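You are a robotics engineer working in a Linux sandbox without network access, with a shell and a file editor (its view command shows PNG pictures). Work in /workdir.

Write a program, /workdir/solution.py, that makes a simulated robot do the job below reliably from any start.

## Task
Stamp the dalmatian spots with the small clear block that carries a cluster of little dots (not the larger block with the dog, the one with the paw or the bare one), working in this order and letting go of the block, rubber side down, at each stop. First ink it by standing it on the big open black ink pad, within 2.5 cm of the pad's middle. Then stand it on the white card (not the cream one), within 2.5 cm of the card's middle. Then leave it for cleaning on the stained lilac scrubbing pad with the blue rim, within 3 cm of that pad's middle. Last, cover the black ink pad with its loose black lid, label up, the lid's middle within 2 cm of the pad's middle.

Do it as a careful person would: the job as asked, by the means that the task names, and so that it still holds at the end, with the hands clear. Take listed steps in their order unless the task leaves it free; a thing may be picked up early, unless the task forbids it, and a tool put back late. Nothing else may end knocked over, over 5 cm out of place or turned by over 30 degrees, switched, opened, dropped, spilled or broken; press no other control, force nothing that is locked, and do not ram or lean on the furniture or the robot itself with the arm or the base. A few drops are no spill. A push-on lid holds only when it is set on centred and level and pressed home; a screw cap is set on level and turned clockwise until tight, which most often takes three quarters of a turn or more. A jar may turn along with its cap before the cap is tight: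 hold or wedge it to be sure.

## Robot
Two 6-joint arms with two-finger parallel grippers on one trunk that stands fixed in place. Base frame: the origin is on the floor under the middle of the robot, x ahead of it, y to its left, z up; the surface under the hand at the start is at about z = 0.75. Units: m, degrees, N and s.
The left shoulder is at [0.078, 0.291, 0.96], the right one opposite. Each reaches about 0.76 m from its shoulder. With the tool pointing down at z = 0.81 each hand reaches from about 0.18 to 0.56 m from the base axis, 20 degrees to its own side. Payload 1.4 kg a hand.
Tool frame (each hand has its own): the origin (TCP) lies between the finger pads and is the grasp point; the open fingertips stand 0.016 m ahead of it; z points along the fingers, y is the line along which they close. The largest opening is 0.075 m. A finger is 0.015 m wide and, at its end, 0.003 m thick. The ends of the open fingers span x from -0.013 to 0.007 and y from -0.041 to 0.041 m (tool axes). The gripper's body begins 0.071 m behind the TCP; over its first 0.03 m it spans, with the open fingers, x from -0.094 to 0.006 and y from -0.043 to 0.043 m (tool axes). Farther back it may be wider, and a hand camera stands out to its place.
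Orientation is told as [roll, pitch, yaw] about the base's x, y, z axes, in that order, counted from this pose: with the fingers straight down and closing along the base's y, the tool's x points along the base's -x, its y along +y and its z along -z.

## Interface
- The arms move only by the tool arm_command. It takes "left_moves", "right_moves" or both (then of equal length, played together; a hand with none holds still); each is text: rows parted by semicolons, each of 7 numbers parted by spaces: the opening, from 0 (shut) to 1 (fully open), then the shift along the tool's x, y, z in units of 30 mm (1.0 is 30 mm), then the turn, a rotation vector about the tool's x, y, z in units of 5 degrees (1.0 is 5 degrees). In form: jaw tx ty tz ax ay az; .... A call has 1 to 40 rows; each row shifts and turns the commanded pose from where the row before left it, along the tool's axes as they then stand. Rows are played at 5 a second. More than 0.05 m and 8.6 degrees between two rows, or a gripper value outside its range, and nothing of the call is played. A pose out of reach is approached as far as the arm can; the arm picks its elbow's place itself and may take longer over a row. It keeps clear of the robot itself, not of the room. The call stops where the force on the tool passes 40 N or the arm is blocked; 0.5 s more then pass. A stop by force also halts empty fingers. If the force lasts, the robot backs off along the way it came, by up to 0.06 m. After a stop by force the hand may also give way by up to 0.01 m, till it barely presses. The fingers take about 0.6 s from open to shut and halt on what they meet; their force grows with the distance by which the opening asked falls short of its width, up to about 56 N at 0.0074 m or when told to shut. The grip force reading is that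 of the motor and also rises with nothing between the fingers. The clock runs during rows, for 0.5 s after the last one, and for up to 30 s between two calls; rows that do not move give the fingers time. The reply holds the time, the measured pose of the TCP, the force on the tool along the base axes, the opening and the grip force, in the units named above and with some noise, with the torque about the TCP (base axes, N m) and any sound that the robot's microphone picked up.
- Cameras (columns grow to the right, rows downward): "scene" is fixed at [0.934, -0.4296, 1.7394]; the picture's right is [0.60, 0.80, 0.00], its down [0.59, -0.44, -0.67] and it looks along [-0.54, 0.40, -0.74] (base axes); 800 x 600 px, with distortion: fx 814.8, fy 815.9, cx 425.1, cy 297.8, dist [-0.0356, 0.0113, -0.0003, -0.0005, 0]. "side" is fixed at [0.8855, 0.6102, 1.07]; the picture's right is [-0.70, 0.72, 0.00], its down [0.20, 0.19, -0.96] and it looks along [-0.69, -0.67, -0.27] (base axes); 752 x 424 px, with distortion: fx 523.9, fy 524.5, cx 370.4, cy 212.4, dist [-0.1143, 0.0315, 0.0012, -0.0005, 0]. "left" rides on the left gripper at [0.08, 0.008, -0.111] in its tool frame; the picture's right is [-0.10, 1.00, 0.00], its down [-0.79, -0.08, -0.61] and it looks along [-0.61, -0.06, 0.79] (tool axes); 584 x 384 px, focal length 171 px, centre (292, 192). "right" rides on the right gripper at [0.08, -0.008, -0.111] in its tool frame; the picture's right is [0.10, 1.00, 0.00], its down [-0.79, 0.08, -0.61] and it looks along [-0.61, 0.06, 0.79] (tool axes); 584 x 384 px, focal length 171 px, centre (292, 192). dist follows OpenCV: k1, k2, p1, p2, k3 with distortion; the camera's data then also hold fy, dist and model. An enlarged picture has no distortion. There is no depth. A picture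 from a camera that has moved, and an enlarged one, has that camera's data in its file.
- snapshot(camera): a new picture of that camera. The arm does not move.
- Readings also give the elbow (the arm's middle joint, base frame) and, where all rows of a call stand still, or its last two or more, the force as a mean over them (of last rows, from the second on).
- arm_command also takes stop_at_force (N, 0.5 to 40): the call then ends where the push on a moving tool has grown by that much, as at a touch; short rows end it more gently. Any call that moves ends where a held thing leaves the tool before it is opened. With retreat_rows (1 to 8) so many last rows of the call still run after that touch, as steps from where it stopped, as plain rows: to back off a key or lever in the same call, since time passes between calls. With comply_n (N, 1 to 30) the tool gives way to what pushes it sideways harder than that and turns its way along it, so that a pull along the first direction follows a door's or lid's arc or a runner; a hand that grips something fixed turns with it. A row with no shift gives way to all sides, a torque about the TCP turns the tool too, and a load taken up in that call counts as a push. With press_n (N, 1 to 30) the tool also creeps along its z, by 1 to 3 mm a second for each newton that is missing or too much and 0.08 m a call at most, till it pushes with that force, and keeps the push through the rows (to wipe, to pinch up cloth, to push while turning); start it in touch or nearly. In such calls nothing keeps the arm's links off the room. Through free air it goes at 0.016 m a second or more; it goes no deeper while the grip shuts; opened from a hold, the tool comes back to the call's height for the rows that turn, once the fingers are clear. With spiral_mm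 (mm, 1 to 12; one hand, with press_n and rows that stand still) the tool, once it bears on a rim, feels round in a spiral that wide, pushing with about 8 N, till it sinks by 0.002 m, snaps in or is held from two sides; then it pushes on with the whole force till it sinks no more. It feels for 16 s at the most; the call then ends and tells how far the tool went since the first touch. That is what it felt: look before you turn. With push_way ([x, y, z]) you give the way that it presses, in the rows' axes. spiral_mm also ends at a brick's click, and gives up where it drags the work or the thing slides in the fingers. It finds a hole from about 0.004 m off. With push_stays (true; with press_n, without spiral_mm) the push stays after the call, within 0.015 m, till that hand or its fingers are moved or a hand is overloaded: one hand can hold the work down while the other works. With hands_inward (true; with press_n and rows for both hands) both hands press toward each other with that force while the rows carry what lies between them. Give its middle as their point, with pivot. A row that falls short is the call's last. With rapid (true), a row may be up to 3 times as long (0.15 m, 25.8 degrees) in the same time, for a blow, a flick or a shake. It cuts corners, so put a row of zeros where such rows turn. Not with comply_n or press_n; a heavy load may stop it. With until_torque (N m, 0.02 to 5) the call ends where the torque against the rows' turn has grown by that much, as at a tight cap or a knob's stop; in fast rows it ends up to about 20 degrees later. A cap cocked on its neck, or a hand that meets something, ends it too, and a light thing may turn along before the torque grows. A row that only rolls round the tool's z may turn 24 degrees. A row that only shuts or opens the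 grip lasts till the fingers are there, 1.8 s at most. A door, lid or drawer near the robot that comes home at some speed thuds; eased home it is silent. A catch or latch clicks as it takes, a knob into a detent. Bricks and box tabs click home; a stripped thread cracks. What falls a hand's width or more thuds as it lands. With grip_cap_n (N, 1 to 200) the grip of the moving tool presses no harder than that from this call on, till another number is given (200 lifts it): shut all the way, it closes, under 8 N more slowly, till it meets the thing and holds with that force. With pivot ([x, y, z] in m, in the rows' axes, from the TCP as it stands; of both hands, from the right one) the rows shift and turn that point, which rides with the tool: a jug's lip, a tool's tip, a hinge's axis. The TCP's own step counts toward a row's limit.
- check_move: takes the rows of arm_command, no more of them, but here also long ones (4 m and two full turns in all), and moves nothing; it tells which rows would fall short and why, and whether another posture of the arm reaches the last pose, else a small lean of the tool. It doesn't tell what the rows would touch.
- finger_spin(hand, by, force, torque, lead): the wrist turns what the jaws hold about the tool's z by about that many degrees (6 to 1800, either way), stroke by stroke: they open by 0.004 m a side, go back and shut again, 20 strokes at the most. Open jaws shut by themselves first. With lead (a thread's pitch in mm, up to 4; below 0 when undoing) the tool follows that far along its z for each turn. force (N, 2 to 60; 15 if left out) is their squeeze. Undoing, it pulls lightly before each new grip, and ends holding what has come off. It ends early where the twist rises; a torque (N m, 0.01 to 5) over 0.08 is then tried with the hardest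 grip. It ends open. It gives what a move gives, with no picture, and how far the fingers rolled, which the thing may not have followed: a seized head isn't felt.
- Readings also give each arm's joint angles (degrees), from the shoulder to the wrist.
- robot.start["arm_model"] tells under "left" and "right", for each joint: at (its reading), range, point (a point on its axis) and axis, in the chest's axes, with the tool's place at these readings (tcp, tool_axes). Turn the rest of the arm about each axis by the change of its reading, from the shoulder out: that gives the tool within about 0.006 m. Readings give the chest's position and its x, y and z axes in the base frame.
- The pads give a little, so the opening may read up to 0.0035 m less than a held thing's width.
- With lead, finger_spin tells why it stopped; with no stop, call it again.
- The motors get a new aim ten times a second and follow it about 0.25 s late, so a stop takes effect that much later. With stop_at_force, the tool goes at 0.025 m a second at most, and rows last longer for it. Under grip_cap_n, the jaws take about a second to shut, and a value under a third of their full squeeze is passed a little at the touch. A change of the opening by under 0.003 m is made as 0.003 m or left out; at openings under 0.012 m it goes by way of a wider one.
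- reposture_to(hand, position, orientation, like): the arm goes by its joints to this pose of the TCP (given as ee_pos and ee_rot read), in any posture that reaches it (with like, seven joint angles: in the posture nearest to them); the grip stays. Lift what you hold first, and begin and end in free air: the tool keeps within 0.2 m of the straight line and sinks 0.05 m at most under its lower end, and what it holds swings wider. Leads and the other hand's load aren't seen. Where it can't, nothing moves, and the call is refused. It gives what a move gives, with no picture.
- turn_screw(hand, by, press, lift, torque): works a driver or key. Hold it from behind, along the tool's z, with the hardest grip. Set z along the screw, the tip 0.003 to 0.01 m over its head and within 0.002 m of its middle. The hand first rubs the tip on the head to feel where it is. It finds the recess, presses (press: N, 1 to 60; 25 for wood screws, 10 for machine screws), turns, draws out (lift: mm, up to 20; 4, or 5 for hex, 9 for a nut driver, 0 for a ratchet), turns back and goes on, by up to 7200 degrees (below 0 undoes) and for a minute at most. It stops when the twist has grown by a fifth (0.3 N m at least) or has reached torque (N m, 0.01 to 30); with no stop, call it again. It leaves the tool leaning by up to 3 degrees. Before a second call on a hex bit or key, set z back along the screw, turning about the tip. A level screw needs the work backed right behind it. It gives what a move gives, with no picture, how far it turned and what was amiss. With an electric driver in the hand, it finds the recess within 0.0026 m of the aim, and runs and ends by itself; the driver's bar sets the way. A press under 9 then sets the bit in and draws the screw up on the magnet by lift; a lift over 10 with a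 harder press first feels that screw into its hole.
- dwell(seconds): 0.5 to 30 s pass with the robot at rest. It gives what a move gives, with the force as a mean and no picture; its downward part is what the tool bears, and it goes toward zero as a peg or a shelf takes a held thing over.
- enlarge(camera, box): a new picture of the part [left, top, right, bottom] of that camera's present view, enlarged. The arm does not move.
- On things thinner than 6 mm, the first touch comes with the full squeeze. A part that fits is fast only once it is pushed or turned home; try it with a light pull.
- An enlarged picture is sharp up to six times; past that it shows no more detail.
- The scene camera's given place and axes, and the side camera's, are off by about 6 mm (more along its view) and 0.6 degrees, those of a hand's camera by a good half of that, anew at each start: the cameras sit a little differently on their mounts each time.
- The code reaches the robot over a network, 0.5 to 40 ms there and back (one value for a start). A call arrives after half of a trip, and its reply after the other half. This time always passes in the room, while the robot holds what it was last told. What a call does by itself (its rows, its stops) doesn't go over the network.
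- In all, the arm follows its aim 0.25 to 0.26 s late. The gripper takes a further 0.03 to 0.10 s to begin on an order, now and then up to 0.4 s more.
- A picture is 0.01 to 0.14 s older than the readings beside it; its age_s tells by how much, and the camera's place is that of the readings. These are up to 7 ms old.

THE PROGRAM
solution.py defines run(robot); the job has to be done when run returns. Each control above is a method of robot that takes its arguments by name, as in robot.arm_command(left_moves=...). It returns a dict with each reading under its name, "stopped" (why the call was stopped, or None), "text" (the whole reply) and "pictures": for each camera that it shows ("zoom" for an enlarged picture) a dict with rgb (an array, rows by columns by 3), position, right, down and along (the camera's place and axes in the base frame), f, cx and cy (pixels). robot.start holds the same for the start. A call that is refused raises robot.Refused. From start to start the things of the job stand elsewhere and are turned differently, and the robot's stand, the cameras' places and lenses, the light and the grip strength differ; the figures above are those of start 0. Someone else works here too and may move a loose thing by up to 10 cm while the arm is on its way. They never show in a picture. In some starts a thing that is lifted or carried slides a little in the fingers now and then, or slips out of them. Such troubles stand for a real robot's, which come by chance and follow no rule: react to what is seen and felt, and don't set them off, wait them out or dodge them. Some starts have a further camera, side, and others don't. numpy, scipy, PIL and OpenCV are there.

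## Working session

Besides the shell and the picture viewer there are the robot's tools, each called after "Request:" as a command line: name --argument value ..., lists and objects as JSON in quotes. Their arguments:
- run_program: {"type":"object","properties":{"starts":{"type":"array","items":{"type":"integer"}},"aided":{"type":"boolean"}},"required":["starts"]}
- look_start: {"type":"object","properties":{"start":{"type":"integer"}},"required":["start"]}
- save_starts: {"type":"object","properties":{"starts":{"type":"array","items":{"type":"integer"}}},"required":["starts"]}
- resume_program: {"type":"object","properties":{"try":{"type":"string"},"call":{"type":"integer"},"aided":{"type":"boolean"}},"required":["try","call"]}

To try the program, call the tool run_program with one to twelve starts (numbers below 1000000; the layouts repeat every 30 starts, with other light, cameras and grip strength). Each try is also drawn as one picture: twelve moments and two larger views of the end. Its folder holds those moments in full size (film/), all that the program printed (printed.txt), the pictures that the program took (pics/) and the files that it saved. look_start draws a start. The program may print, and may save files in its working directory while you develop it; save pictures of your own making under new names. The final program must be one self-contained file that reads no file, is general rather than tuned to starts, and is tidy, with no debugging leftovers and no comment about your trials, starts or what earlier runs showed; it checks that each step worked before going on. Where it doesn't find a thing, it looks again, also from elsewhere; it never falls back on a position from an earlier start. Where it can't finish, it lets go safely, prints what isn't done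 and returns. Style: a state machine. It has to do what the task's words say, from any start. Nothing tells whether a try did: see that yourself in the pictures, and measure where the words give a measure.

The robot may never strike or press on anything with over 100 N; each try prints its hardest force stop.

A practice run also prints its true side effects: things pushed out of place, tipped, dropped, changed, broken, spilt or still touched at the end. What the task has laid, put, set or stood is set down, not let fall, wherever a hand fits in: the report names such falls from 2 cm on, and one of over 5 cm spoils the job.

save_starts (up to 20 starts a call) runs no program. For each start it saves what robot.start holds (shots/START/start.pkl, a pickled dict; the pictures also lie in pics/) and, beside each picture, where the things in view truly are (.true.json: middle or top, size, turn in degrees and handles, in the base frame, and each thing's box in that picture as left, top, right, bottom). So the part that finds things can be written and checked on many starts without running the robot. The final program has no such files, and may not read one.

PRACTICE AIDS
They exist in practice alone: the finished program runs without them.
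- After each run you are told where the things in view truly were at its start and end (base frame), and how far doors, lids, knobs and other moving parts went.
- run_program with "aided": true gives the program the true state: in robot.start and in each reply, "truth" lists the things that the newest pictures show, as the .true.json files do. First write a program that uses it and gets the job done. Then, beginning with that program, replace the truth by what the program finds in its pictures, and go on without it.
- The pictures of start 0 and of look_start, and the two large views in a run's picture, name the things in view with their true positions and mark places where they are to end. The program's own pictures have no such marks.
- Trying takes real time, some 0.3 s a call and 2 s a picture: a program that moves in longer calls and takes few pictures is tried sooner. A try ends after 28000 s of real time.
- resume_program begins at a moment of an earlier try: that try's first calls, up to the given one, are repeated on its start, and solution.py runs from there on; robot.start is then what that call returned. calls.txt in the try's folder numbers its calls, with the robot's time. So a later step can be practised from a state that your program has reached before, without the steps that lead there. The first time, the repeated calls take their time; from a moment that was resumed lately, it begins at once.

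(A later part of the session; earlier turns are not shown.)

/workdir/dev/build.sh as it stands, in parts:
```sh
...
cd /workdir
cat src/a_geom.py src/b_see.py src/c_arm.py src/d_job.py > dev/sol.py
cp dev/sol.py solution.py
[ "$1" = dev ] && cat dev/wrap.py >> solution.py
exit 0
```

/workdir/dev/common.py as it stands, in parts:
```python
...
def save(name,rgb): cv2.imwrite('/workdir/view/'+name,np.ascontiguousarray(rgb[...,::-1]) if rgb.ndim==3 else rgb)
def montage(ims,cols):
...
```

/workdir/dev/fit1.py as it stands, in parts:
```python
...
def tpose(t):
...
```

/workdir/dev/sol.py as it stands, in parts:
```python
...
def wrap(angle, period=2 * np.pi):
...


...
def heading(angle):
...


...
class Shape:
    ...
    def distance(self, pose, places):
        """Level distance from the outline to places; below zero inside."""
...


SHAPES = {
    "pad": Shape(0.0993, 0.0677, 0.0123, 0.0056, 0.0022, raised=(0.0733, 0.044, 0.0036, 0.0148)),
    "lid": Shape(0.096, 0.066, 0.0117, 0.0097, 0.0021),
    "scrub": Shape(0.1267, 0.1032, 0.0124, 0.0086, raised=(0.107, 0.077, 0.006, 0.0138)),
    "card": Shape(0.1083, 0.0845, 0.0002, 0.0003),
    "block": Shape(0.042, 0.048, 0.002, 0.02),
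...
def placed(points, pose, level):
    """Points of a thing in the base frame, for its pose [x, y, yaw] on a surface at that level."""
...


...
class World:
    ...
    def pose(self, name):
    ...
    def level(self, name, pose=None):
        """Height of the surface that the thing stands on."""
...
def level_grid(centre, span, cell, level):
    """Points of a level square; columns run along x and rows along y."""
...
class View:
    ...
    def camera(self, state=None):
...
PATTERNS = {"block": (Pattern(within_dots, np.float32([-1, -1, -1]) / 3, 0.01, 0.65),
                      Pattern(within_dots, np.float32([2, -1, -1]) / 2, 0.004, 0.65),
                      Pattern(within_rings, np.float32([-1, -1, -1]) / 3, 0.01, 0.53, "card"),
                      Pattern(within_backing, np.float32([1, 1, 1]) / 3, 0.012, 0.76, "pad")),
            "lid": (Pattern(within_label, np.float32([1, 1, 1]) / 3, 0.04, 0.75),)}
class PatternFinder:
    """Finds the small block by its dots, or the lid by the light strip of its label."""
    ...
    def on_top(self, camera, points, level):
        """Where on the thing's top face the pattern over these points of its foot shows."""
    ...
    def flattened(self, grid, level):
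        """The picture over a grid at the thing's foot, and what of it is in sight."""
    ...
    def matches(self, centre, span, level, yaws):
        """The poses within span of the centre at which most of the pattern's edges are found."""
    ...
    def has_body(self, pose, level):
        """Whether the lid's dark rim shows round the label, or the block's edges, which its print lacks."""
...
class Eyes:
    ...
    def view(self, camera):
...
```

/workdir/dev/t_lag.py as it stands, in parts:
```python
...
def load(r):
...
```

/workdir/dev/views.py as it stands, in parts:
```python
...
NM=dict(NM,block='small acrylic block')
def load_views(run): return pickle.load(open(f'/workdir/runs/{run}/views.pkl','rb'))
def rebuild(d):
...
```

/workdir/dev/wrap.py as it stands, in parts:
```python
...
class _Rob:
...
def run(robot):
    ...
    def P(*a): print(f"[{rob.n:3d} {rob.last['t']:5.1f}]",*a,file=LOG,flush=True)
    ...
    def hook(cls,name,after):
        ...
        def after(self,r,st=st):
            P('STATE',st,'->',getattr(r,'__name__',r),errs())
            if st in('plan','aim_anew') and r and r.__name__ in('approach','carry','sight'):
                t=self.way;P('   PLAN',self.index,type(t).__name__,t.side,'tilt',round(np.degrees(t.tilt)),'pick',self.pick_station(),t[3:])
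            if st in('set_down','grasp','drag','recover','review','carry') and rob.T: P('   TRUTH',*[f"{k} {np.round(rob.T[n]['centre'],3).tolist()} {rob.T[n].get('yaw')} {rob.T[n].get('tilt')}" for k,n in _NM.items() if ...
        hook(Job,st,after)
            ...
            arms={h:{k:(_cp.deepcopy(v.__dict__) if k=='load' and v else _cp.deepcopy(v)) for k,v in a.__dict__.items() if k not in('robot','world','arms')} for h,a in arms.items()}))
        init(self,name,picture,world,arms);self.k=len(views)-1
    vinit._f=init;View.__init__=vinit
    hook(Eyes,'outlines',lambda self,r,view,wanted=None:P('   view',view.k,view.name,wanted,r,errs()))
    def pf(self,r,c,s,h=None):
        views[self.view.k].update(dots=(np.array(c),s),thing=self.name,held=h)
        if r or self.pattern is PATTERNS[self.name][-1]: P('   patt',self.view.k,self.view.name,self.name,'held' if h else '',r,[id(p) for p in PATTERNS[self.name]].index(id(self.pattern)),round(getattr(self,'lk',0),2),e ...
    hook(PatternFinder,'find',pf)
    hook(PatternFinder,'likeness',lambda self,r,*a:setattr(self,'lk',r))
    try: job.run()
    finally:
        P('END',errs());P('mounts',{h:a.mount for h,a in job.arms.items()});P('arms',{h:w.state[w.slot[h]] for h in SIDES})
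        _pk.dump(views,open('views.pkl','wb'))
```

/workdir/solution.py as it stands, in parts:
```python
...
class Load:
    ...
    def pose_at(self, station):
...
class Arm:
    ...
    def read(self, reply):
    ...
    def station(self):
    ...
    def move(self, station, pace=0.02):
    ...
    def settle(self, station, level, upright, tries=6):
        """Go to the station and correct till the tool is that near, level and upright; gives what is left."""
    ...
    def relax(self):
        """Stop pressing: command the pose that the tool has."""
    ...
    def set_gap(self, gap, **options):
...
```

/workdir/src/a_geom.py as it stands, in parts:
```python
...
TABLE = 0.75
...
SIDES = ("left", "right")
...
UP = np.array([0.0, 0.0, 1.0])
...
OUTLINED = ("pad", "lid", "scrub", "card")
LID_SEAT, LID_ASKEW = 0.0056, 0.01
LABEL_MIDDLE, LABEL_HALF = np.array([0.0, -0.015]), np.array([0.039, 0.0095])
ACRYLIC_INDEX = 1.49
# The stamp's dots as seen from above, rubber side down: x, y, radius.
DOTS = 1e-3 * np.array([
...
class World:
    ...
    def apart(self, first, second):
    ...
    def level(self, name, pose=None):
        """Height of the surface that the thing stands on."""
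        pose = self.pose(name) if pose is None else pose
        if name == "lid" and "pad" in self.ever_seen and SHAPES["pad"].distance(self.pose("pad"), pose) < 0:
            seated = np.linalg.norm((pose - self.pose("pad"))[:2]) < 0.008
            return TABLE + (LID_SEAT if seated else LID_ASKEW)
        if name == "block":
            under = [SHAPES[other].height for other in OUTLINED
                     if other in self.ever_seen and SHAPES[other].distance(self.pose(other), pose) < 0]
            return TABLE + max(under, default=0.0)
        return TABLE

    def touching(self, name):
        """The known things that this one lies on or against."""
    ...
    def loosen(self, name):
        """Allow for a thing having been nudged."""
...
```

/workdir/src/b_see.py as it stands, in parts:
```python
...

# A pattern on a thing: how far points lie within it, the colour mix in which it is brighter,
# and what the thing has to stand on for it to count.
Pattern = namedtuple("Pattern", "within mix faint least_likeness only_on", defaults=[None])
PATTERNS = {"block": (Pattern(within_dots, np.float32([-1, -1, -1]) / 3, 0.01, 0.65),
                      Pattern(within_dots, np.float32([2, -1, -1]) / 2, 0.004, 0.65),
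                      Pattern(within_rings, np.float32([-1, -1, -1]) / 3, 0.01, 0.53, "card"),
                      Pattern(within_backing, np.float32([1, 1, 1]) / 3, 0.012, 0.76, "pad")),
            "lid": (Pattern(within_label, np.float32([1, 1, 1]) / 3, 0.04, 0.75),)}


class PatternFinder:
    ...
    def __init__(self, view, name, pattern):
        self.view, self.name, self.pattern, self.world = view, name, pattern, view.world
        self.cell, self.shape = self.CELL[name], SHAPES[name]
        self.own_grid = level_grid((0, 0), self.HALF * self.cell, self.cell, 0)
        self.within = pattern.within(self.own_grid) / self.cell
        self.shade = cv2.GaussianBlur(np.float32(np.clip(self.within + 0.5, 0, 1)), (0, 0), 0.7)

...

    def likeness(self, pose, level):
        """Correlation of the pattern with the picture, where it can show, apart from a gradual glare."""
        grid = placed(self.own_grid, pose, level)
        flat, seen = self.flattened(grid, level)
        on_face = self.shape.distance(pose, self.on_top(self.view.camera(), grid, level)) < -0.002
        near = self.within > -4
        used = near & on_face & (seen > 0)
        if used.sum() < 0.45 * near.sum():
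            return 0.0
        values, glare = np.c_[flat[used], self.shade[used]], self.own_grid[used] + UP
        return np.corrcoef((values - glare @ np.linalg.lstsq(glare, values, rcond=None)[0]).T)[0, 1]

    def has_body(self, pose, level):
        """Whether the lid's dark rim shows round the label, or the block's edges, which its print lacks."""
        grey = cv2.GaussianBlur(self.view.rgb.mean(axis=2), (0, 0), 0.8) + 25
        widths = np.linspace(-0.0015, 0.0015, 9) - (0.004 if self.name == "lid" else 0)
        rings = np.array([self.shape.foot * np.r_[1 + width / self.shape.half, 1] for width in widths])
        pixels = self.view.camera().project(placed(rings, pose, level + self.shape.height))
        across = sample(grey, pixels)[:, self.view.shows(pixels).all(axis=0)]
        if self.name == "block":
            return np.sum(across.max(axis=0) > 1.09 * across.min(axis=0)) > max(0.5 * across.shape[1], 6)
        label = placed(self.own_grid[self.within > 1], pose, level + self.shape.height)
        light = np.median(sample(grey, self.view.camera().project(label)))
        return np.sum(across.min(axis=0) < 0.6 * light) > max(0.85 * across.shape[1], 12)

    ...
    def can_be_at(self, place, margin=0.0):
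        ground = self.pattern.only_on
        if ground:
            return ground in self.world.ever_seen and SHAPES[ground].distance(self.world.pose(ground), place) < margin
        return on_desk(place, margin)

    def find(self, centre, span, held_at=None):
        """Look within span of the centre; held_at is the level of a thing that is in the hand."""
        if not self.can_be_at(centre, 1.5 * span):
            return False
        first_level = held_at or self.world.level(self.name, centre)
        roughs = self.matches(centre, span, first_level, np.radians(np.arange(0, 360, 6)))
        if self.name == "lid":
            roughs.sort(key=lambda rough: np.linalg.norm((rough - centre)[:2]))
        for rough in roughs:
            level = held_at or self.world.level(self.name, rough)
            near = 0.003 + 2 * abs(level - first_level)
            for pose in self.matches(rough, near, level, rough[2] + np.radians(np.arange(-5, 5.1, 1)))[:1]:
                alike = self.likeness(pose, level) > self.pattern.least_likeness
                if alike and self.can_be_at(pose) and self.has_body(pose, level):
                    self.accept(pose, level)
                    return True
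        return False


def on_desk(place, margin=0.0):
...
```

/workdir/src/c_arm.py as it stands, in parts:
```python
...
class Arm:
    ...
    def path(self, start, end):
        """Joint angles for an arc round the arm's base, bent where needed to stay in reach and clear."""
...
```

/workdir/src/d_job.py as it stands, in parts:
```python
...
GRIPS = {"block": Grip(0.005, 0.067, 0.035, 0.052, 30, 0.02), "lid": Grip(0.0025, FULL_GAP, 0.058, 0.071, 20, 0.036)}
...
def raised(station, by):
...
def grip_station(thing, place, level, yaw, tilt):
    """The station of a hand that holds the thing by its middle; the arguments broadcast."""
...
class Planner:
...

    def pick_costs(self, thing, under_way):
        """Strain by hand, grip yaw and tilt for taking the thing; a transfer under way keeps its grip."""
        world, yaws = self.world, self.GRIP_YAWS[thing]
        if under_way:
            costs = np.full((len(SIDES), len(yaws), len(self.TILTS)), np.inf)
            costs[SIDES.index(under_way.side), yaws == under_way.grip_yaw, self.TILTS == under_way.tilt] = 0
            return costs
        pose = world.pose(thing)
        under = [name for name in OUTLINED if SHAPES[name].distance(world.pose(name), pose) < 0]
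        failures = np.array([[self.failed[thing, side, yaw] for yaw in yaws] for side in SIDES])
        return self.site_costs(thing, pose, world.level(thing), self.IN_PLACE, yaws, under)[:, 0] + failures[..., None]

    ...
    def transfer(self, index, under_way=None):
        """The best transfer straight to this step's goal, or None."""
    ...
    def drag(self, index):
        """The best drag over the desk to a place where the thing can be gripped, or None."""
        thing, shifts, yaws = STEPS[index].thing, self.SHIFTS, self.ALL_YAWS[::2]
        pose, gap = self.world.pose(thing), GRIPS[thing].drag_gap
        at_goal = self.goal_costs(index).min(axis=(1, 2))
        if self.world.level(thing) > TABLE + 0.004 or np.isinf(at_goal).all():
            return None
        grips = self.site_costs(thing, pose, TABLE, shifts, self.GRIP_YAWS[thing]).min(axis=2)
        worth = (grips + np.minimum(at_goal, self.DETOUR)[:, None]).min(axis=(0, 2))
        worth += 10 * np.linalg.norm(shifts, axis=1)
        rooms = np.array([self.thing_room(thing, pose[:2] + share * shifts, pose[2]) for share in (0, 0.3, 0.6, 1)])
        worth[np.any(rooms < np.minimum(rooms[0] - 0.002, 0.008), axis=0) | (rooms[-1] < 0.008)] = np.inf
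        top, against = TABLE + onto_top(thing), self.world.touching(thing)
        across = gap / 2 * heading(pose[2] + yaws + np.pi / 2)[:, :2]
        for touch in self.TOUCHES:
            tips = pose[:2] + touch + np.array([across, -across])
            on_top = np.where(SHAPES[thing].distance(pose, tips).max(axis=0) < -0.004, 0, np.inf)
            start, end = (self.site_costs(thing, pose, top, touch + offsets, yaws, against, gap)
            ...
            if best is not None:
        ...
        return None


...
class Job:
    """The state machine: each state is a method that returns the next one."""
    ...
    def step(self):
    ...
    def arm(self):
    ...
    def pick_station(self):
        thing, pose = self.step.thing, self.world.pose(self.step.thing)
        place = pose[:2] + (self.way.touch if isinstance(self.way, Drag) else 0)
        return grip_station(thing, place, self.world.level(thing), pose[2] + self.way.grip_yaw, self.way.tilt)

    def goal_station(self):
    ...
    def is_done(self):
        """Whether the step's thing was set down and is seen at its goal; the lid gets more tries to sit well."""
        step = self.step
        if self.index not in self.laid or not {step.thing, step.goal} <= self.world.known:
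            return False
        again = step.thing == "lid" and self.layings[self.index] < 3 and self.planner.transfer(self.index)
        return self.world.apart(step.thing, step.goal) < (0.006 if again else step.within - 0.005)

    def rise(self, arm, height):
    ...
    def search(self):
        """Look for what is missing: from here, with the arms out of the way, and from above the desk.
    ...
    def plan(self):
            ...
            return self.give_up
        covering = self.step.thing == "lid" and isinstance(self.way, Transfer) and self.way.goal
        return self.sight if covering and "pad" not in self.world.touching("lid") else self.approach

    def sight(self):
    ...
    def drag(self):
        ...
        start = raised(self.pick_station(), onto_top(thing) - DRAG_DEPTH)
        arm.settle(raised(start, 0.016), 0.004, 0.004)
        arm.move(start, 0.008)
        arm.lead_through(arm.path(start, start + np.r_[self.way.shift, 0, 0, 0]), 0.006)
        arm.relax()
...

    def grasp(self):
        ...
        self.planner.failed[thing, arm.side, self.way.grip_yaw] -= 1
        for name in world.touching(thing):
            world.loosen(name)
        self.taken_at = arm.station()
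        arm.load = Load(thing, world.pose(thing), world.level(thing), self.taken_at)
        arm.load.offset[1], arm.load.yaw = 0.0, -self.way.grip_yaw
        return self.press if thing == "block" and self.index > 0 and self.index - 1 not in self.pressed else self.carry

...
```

```bash
cd /workdir && cat > dev/t_lean.py <<'E'
import sys; sys.path.insert(0,'/workdir/dev')
from views import *
V=load_views(sys.argv[1]);ims=[]
for k in map(int,sys.argv[2:]):
    v,w,_=rebuild(V[k]);t=V[k]['truth'][NM['block']];tp=tpose(t);lev=t['centre'][2]-.012
    out=[]
    for pi in (0,3):
        f=S.PatternFinder(v,'block',S.PATTERNS['block'][pi]);fl=f.flattened
        def flat(grid,level,fl=fl,pi=pi):
            a,seen=fl(grid,level);d=S.SHAPES['pad'].distance(w.pose('pad'),grid)
            return a,seen*np.float32(d>0.001 if pi==0 else d<-0.001)
        f.flattened=flat
        for r in f.matches(tp,.035,lev,np.radians(np.arange(0,360,6))):
            grid=S.placed(f.own_grid,r,lev);a,seen=f.flattened(grid,lev)
            near=f.within>-4;used=near&(seen>0)
            if used.sum()<20: continue
            values,glare=np.c_[a[used],f.shade[used]],f.own_grid[used]+S.UP
            c=np.corrcoef((values-glare@np.linalg.lstsq(glare,values,rcond=None)[0]).T)[0,1]
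            out.append(f"p{pi} {((r-tp)[:2]*1e3).round(0)} {np.degrees(S.wrap(r[2]-tp[2])):.0f} c{c:.2f} f{used.sum()/near.sum():.2f} b{int(f.has_body(r,lev))}")
        grid=S.level_grid(tp,.04,.0004,lev);a,seen=f.flattened(grid,lev)
    a=(a-a.min())/np.ptp(a)*255;d=S.SHAPES['pad'].distance(w.pose('pad'),grid);im=np.dstack([a]*3).astype(np.uint8);im[abs(d)<.0003]=255,0,0;ims.append(cv2.resize(im[::-1],(400,400)))
    print(k,v.name,*out,sep=' | ')
save('m0.png',montage(ims,4))
E
python dev/t_lean.py 014_start1 37 45 68 164 176 170
```

```text
37 | left | p0 [-1. -4.] 1 c0.79 f0.79 b1 | p0 [  7. -11.] -65 c0.39 f0.85 b0 | p0 [ 16. -11.] 43 c0.36 f1.00 b0 | p0 [ 23. -29.] -137 c0.36 f1.00 b1 | p3 [-32. -22.] 91 c0.02 f0.94 b1
45 | scene | p0 [20. -4.] 31 c0.35 f1.00 b0 | p0 [ 34. -14.] -107 c0.42 f1.00 b0 | p0 [12. -8.] 25 c0.25 f0.96 b1 | p0 [21.  4.] 25 c0.22 f1.00 b0 | p3 [ -7. -28.] -179 c0.47 f0.48 b1 | p3 [-30. -11.] 115 c0.17 f0.52 b0
68 | left | p0 [-1. -4.] 1 c0.82 f0.80 b1 | p0 [  7. -11.] -65 c0.38 f0.85 b0 | p0 [ 15. -15.] 37 c0.30 f1.00 b0 | p0 [ 18. -25.] -143 c0.24 f0.99 b0 | p3 [-33. -21.] 97 c0.04 f0.91 b1
164 | left | p0 [-1. -2.] 1 c0.54 f0.85 b1 | p0 [-11. -18.] 169 c0.31 f0.81 b0 | p0 [ 10. -15.] -77 c0.40 f0.85 b0 | p0 [ 19. -16.] -71 c0.16 f1.00 b0 | p3 [-20. -21.] -95 c0.48 f0.77 b1 | p3 [-35. -13.] 85 c0.36 f0.71 b0 | p3 [-13. -35.] 79 c0.42 f0.45 b0
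176 | left | p0 [-10. -18.] 169 c0.30 f0.82 b0 | p0 [-1. -2.] 1 c0.43 f0.85 b1 | p0 [ 11. -14.] -71 c0.33 f0.90 b1 | p0 [  0. -25.] -137 c0.48 f0.63 b0 | p3 [-19. -22.] -101 c0.43 f0.76 b1 | p3 [-28. -17.] -95 c0.38 f0.75 b1 | p3 [-18. -34.] 79 c0.36 f0.68 b0
170 | right | p3 [-15. -26.] 85 c0.40 f0.58 b0 | p3 [-20. -13.] -101 c0.20 f0.61 b0 | p3 [-29. -15.] 115 c0.29 f0.64 b0 | p3 [-35. -22.] 85 c0.06 f0.96 b0
```

View /workdir/view/m0.png

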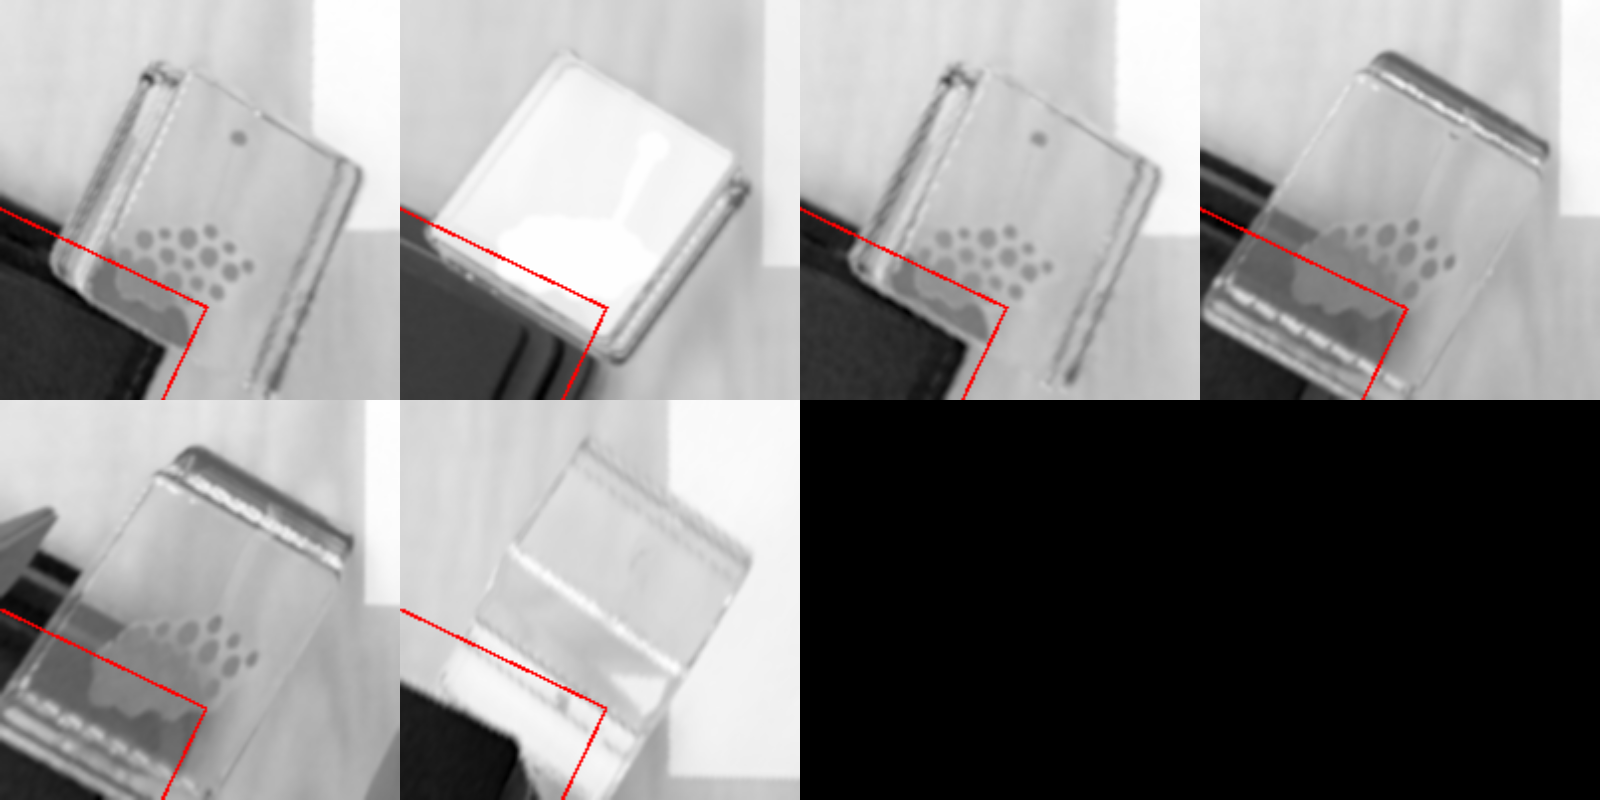

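```bash
cd /workdir && for r in 1 15 40 44; do grep -B3 -A5 "carry RAISED" runs/014_start$r/dev.txt | grep -v "STATE\|view" | sed -E 's/ pad .* block/ block/; s/ lag.*//' | cut -c1-130; echo; done; ls dev
```

```text
[ 61  67.8]    press left [0.3991 0.0407 0.7836]
[ 63  70.9]    move left [0.3997 0.0406 0.8034] [-39.  15.] err [-1.9  1.6 -2.4] [-0.1 -0.6]
[ 66  76.5]    gap left 0.0 0.0 [0.472  0.0762 0.803 ] F [0.5, -0.2, -0.5]
[ 67  78.4]    gap left 0.0667 0.1 [0.472  0.0762 0.803 ] F [-0.4, -0.1, -0.1]
[ 68  80.0]    move left [0.472  0.0762 0.85  ] [-30.  15.] err [ 0.4  0.5 -2.2] [-0.  -0.3]
[ 68  80.0]    TRUTH block [0.462, 0.065, 0.765] -31.0 12
--
[260 353.8]    TRUTH block [0.55, 0.101, 0.762] 62.0 1
[261 355.8]    press left [0.5388 0.1026 0.7701]
[265 362.3]    gap left 0.0 0.1 [0.5388 0.1033 0.801 ] F [-2.0, 1.2, -1.0]
[266 364.2]    gap left 0.0667 0.0 [0.5389 0.1033 0.801 ] F [-0.6, 0.1, -0.8]
[267 365.8]    move left [0.5389 0.1033 0.85  ] [-27.  15.] err [-0.8  0.7 -2. ] [-0.2 -0.3]
[267 365.8]    TRUTH block [0.545, 0.103, 0.762] 62.0 0

[ 33  30.0]    load block [  8.1   0.6 -21.4] 0.2
[ 33  30.0]    TRUTH block [0.609, -0.074, 0.762] -65.0 0
[ 36  34.9]    gap right 0.0 46.0 [ 0.5988 -0.0829  0.8015] F [-0.9, -0.2, 0.0]
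[ 37  36.9]    gap right 0.067 0.0 [ 0.5987 -0.083   0.8017] F [-5.0, -1.7, -0.3]
[ 38  38.4]    move right [ 0.5987 -0.083   0.85  ] [25. 29.] err [-0.2 -0.5 -4.1] [-0.  -0.6]
[ 38  38.4]    TRUTH block [0.601, -0.077, 0.762] -66.0 0

[ 81  86.0]    TRUTH block [0.528, 0.161, 0.762] -98.0 0
[ 82  87.9]    press left [0.5301 0.1668 0.7683]
[ 86  95.0]    gap left 0.0 5.2 [0.5291 0.1683 0.8031] F [-1.5, 0.0, -0.7]
[ 87  97.0]    gap left 0.0667 0.0 [0.5293 0.1677 0.8038] F [-1.4, -0.2, 0.4]
[ 88  98.5]    move left [0.5293 0.1677 0.85  ] [82. -9.] err [-0.3 -0.2 -1.3] [-0.1 -0. ]
[ 88  98.5]    TRUTH block [0.527, 0.169, 0.762] -96.0 0

[ 72  80.1]    TRUTH block [0.399, -0.091, 0.777] 34.0 0
[ 73  82.0]    press left [ 0.4007 -0.0864  0.7863]
[ 77  88.9]    gap left 0.0009 0.1 [ 0.3983 -0.0855  0.8043] F [-2.9, 4.1, -0.1]
[ 78  90.8]    gap left 0.0667 0.0 [ 0.3983 -0.0856  0.8044] F [-2.1, 2.7, 0.4]
[ 79  92.3]    move left [ 0.3983 -0.0856  0.85  ] [-56.  25.] err [ 0.7 -0.3 -4.2] [-0.  -0.4]
[ 79  92.3]    TRUTH block [0.401, -0.087, 0.777] 31.0 0
--
[102 115.7]    TRUTH block [0.402, -0.087, 0.776] 30.0 0
[103 117.2]    move left [ 0.4028 -0.0819  0.8045] [-60.  20.] err [-2.5  3.4 -8.7] [ 0.  -1.1]
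[104 118.4]    corr left [ 0.4028 -0.0819  0.8045] [-60.  20.] err [ 0.  -0.9  2.3] [-0.  -0.1]
[107 123.7]    gap left 0.0 0.1 [0.4884 0.002  0.8043] F [-0.5, -0.6, -0.5]
[108 125.6]    gap left 0.0672 0.2 [0.4884 0.002  0.8043] F [-0.8, 1.1, -0.3]
[109 127.2]    move left [0.4884 0.002  0.85  ] [-37.  20.] err [-0.6  0.5 -2.6] [-0.1 -0.2]
[109 127.2]    TRUTH block [0.451, -0.015, 0.762] 35.0 0

build.sh
common.py
data.pkl
dotims.pkl
dots0.py
errs.pkl
exp1.py
exp2.py
exp_lid.py
fing.py
fing2.py
fing3.py
fit0.py
fit1.py
fit2.py
fit3.py
fit4.py
fit5.py
fit6.py
kin.py
lib0.py
mounts.pkl
sol.py
sumry.py
t_back.py
t_bias.py
t_cover.py
t_dbg.py
t_gal.py
t_lab.py
t_lag.py
t_lean.py
t_pat.py
t_pat2.py
t_plan.py
t_print.py
t_ring.py
t_rise.py
t_start.py
t_stiff.py
tri.py
views.py
wrap.py
```

```bash
cd /workdir && cat > dev/t_half.py <<'E'
import sys,glob,pickle; sys.path.insert(0,'/workdir/dev')
from views import *
def halves(f,pose,level):
    grid=S.placed(f.own_grid,pose,level);flat,seen=f.flattened(grid,level)
    on=f.shape.distance(pose,f.on_top(f.view.camera(),grid,level))<-.002;near=f.within>-4
    out=[]
    for a in [None,*np.radians(np.arange(0,360,45))]:
        part=near
        if a is not None:
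            d=f.own_grid@S.heading(a);part=near&(d>np.median(d[near]))
        used=part&on&(seen>0)
        if used.sum()<(.45 if a is None else .35)*near.sum(): out.append(0);continue
        values,glare=np.c_[flat[used],f.shade[used]],f.own_grid[used]+S.UP
        out.append(np.corrcoef((values-glare@np.linalg.lstsq(glare,values,rcond=None)[0]).T)[0,1])
    return out[0],max(out[1:])
R=[]
for run in sys.argv[2:]:
  for r in sorted(glob.glob(f'/workdir/runs/{run}*')):
    V=load_views(r.split('/')[-1])
    for k,d in enumerate(V):
        if d.get('thing')!='block' or NM['block'] not in d['truth']: continue
        v,w,_=rebuild(d);t=d['truth'][NM['block']];tp=tpose(t);c,span=d['dots']
        f=S.PatternFinder(v,'block',S.PATTERNS['block'][0]);l0=w.level('block',c)
        for rough in f.matches(c,span,l0,np.radians(np.arange(0,360,6))):
            lev=w.level('block',rough)
            for p in f.matches(rough,.003+2*abs(lev-l0),lev,rough[2]+np.radians(np.arange(-5,5.1,1)))[:1]:
                good=np.linalg.norm((p-tp)[:2])<.012 and abs(S.wrap(p[2]-tp[2]))<.15
                R.append((r[14:],k,v.name,good,*halves(f,p,lev),f.has_body(p,lev),np.linalg.norm((p-tp)[:2])))
pickle.dump(R,open(sys.argv[1],'wb'))
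E
export OMP_NUM_THREADS=1; (timeout 560 python dev/t_half.py /tmp/h1.pkl 014_start1 014_start40 014_start44 &  timeout 560 python dev/t_half.py /tmp/h2.pkl 013 ; wait) 2>&1 | tail -3; python - <<'E'
import pickle,numpy as np
R=pickle.load(open('/tmp/h1.pkl','rb'))+pickle.load(open('/tmp/h2.pkl','rb'))
print(len(R))
print('false, top halves');[print(r[:3],round(r[4],2),round(r[5],2),r[6],round(r[7],3)) for r in sorted([r for r in R if not r[3] and r[6]],key=lambda r:-r[5])[:12]]
print('true but whole fails');[print(r[:3],round(r[4],2),round(r[5],2),r[6],round(r[7],3)) for r in sorted([r for r in R if r[3] and r[4]<.65],key=lambda r:-r[5])[:30]]
E
```

```text
1139
false, top halves
('014_start40', 62, 'scene') 0.54 0.69 True 0.018
('013_start54', 74, 'scene') 0.24 0.63 True 0.028
('013_start46', 73, 'left') 0.35 0.62 True 0.015
('013_start52', 20, 'left') 0.41 0.61 True 0.016
('013_start46', 73, 'left') 0.45 0.59 True 0.027
('014_start40', 56, 'scene') 0.25 0.59 True 0.017
('013_start47', 74, 'scene') 0.23 0.58 True 0.018
('014_start44', 60, 'left') 0.46 0.57 True 0.014
('013_start50', 41, 'left') 0.41 0.57 True 0.027
('013_start41', 83, 'scene') 0.21 0.56 True 0.016
('013_start51', 51, 'left') 0.5 0.56 True 0.02
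('014_start15', 30, 'right') 0.28 0.56 True 0.018
true but whole fails
('013_start41', 99, 'scene') 0.58 0.9 True 0.002
('013_start41', 83, 'scene') 0.57 0.89 True 0.001
('014_start1', 101, 'left') 0.62 0.88 True 0.005
('014_start1', 164, 'left') 0.6 0.88 True 0.005
('014_start40', 106, 'scene') 0.63 0.85 True 0.002
('014_start1', 176, 'left') 0.52 0.83 True 0.005
('013_start41', 58, 'left') 0.59 0.83 True 0.005
('014_start1', 37, 'left') 0.54 0.82 True 0.005
('014_start1', 68, 'left') 0.52 0.82 True 0.004
('013_start52', 20, 'left') 0.52 0.78 True 0.006
('013_start50', 28, 'side') 0.48 0.77 True 0.005
('013_start41', 80, 'right') 0.53 0.73 True 0.011
('013_start41', 96, 'right') 0.59 0.71 True 0.01
('014_start1', 113, 'left') 0.43 0.7 True 0.005
('014_start1', 197, 'left') 0.64 0.7 True 0.006
('014_start1', 190, 'left') 0.65 0.7 True 0.002
('013_start46', 39, 'left') 0.65 0.69 True 0.002
('014_start1', 194, 'left') 0.6 0.68 True 0.006
('014_start1', 201, 'left') 0.56 0.68 True 0.004
('014_start1', 204, 'left') 0.58 0.68 True 0.004
('014_start1', 83, 'right') 0.39 0.62 False 0.002
('013_start51', 19, 'right') 0.48 0.56 False 0.011
('013_start51', 22, 'right') 0.48 0.54 False 0.012
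('014_start40', 53, 'left') 0.45 0.54 True 0.006
('013_start47', 45, 'left') 0.41 0.54 False 0.008
('013_start51', 76, 'scene') 0.18 0.51 True 0.001
('013_start48', 52, 'left') 0.39 0.5 False 0.008
('013_start47', 71, 'right') 0.2 0.34 True 0.008
('013_start52', 67, 'right') 0 0.31 True 0.004
('013_start50', 38, 'right') 0.13 0.15 False 0.01
```

```bash
cd /workdir && python - <<'E'
p='src/a_geom.py';s=open(p).read()
s=s.replace('''        """Height of the surface that the thing stands on."""
''','''        """Height of the thing's foot; one that reaches over another's edge leans, part way up."""
''')
s=s.replace('''            under = [SHAPES[other].height for other in OUTLINED
                     if other in self.ever_seen and SHAPES[other].distance(self.pose(other), pose) < 0]
            return TABLE + max(under, default=0.0)
''','''            under = [SHAPES[other].height * np.interp(SHAPES[other].distance(self.pose(other), pose), LEANING, (1, 0))
                     for other in self.ever_seen - {name}]
            return TABLE + max(under, default=0.0)
''')
s=s.replace('''LID_SEAT, LID_ASKEW = 0.0056, 0.01
''','''LID_SEAT, LID_ASKEW = 0.0056, 0.01
# How far outside another thing the block's middle is when it begins to tip, and when it is off it.
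LEANING = (0.008, 0.025)
''')
open(p,'w').write(s)

p='src/b_see.py';s=open(p).read()
s=s.replace('''# A pattern on a thing: how far points lie within it, the colour mix in which it is brighter,
# and what the thing has to stand on for it to count.
Pattern = namedtuple("Pattern", "within mix faint least_likeness only_on", defaults=[None])
PATTERNS = {"block": (Pattern(within_dots, np.float32([-1, -1, -1]) / 3, 0.01, 0.65),
                      Pattern(within_dots, np.float32([2, -1, -1]) / 2, 0.004, 0.65),
                      Pattern(within_rings, np.float32([-1, -1, -1]) / 3, 0.01, 0.53, "card"),
                      Pattern(within_backing, np.float32([1, 1, 1]) / 3, 0.012, 0.76, "pad")),
            "lid": (Pattern(within_label, np.float32([1, 1, 1]) / 3, 0.04, 0.75),)}
''','''# A pattern on a thing: how far points lie within it, the colour mix in which it is brighter, how alike
# the whole or else one half of it has to look, and what the thing has to stand on for it to count.
Pattern = namedtuple("Pattern", "within mix faint least_whole least_half only_on", defaults=[None, None])
LIGHT, PINK = np.float32([1, 1, 1]) / 3, np.float32([2, -1, -1]) / 2
PATTERNS = {"block": (Pattern(within_dots, -LIGHT, 0.01, 0.65, 0.77),
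                      Pattern(within_dots, PINK, 0.004, 0.65, 0.77),
                      Pattern(within_rings, -LIGHT, 0.01, 0.53, only_on="card"),
                      Pattern(within_backing, LIGHT, 0.012, 0.76, only_on="pad")),
            "lid": (Pattern(within_label, LIGHT, 0.04, 0.75),)}
''')
old=s[s.index('    def likeness(self, pose, level):'):s.index('    def has_body(self')]
new='''    def likeness(self, flat, used, least_share):
        """Correlation of the pattern with the picture where it is used, apart from a gradual glare."""
        if used.sum() < least_share * self.near.sum():
            return 0.0
        values, glare = np.c_[flat[used], self.shade[used]], self.own_grid[used] + UP
        return np.corrcoef((values - glare @ np.linalg.lstsq(glare, values, rcond=None)[0]).T)[0, 1]

    def looks_alike(self, pose, level):
        """Whether the pattern shows at this pose; over an edge, only one half of it may."""
        grid, pattern = placed(self.own_grid, pose, level), self.pattern
        flat, seen = self.flattened(grid, level)
        on_face = self.shape.distance(pose, self.on_top(self.view.camera(), grid, level)) < -0.002
        used = self.near & on_face & (seen > 0)
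        if self.likeness(flat, used, 0.45) > pattern.least_whole:
            return True
        ramps = [self.own_grid @ way for way in heading(np.radians(np.arange(0, 360, 45)))]
        halves = [used & (ramp > np.median(ramp[self.near])) for ramp in ramps]
        return pattern.least_half and any(self.likeness(flat, half, 0.35) > pattern.least_half for half in halves)

'''
s=s.replace(old,new)
s=s.replace('''        self.shade = cv2.GaussianBlur(''','''        self.near = self.within > -4
        self.shade = cv2.GaussianBlur(''')
s=s.replace('''                alike = self.likeness(pose, level) > self.pattern.least_likeness
                if alike and self.can_be_at(pose) and self.has_body(pose, level):
''','''                if self.looks_alike(pose, level) and self.can_be_at(pose) and self.has_body(pose, level):
''')
s=s.replace('''        if ground:
            return ground in self.world.ever_seen and SHAPES[ground].distance(self.world.pose(ground), place) < margin
        return on_desk(place, margin)
''','''        if ground is None:
            return on_desk(place, margin)
        outside = SHAPES[ground].distance(self.world.pose(ground), place)
        return ground in self.world.ever_seen and outside < LEANING[0] + margin
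''')
open(p,'w').write(s)

p='src/d_job.py';s=open(p).read()
s=s.replace('''        world, yaws = self.world, self.GRIP_YAWS[thing]
        if under_way:
            costs = np.full((len(SIDES), len(yaws), len(self.TILTS)), np.inf)
            costs[SIDES.index(under_way.side), yaws == under_way.grip_yaw, self.TILTS == under_way.tilt] = 0
            return costs
        pose = world.pose(thing)
        under = [name for name in OUTLINED if SHAPES[name].distance(world.pose(name), pose) < 0]
''','''        world, yaws = self.world, self.GRIP_YAWS[thing]
        costs = np.full((len(SIDES), len(yaws), len(self.TILTS)), np.inf)
        if under_way:
            costs[SIDES.index(under_way.side), yaws == under_way.grip_yaw, self.TILTS == under_way.tilt] = 0
        if under_way or self.props(thing):
            return costs
        pose = world.pose(thing)
        under = [name for name in OUTLINED if SHAPES[name].distance(world.pose(name), pose) < np.mean(LEANING)]
''')
s=s.replace('''    def pick_costs(self''','''    def props(self, thing):
        """What holds the lid at a slant, so that level fingers can't take it."""
        return [name for name in self.world.touching(thing) if thing == "lid" and name != "card"]

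    def touches(self, thing):
        """Where to touch the thing's top for a drag, best first: a lid at a slant near its low edge."""
        pose = self.world.pose(thing)
        for name in self.props(thing):
            away = (pose - self.world.pose(name))[:2]
            line = np.linspace(0.05, 0, 26)[:, None] * away / (np.linalg.norm(away) + 1e-9)
            return line[SHAPES[thing].distance(pose, pose[:2] + line) < -0.008][:6:2]
        return self.TOUCHES

    def pick_costs(self''')
s=s.replace('''        if self.world.level(thing) > TABLE + 0.004 or np.isinf(at_goal).all():
''','''        if np.isinf(at_goal).all() or thing == "block" and self.world.level(thing) > TABLE + 0.004:
''')
s=s.replace("for touch in self.TOUCHES:","for touch in self.touches(thing):")
s=s.replace('''        """Whether the step's thing was set down and is seen at its goal; the lid gets more tries to sit well."""
''','''        """Whether the step's thing was set down and is seen at its goal; the lid gets one more try to sit well."""
''')
s=s.replace('''        again = step.thing == "lid" and self.layings[self.index] < 3 and self.planner.transfer(self.index)
        return self.world.apart(step.thing, step.goal) < (0.006 if again else step.within - 0.005)
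''','''        strict = step.thing == "lid" and self.layings[self.index] < 2
        return self.world.apart(step.thing, step.goal) < step.within - (0.008 if strict else 0.005)
''')
s=s.replace('''        place = pose[:2] + (self.way.touch if isinstance(self.way, Drag) else 0)
        return grip_station(thing, place, self.world.level(thing), pose[2] + self.way.grip_yaw, self.way.tilt)
''','''        place, level = pose[:2], self.world.level(thing)
        if isinstance(self.way, Drag):
            place, level = place + self.way.touch, TABLE
        return grip_station(thing, place, level, pose[2] + self.way.grip_yaw, self.way.tilt)
''')
s=s.replace('''        covering = self.step.thing == "lid" and isinstance(self.way, Transfer) and self.way.goal
        return self.sight if covering and "pad" not in self.world.touching("lid") else self.approach
''','''        covering = self.step.thing == "lid" and isinstance(self.way, Transfer) and self.way.goal
        return self.sight if covering else self.approach
''')
s=s.replace('''        arm.settle(raised(start, 0.016), 0.004, 0.004)
        arm.move(start, 0.008)
''','''        for name in world.touching(thing):
            world.loosen(name)
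        arm.settle(raised(start, 0.024), 0.004, 0.004)
        arm.move(start, 0.008)
''')
open(p,'w').write(s)

p='dev/wrap.py';s=open(p).read()
s=s.replace("hook(PatternFinder,'likeness',lambda self,r,*a:setattr(self,'lk',r))","hook(PatternFinder,'likeness',lambda self,r,*a:setattr(self,'lk',r))\n    if 'stress' in globals(): stress(job,P)")
s=s.replace("in('set_down','grasp','drag','recover','review','carry')","in('set_down','grasp','drag','recover','review','carry','search','give_up')")
open(p,'w').write(s)
E
cat > dev/stress.py <<'E'

# ======== dev only: set a thing down at an awkward place once, then forget where it is
def stress(job,P):
    import os,re
    K=int(re.search(r'start(\d+)',os.getcwd())[1])
    CASES={30:{0:(.0,.047),3:(.0,.018)},32:{0:(.062,.0),3:(.022,.0)},33:{0:(.01,-.03),2:(0,.063),3:(.01,-.045)},34:{0:(-.02,.04),1:(.05,0),3:(-.06,.01)},
           35:{0:(0,-.052),3:(.014,.014)},36:{2:(.07,.02),3:(0,.06)}}[K]
    used=set();sd=Job.set_down
    def set_down(self):
        if self.index not in CASES or self.index in used or not self.way.goal: return sd(self)
        used.add(self.index);w=self.world;g=self.way.goal;arm=self.arm
        d=placed(np.r_[CASES[self.index],0],(0,0,w.pose(g)[2]),0)
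        st=self.goal_station()+np.r_[d[:2]-self.way.offset,0.003+(0.0092 if self.index==3 else 0),0,0]
        arm.settle(raised(st,.012),.003,.003,3);arm.settle(st,.003,.002,2)
        th=arm.load.name;pose=arm.load.pose_at(arm.station())[0]
        arm.relax();arm.set_gap(GRIPS[th].open_gap);self.rise(arm,st[2]+.02);arm.set_gap(0)
        P('STRESS',self.index)
        return self.recover
    Job.set_down=set_down
E
sh dev/build.sh dev; cat dev/stress.py >> solution.py; OMP_NUM_THREADS=1 python dev/t_cover.py lid 3
```

```text
lid bad 0 of 90 {'DRAG': 15, 'T': 90, 'RELAY': 3} 17s
```

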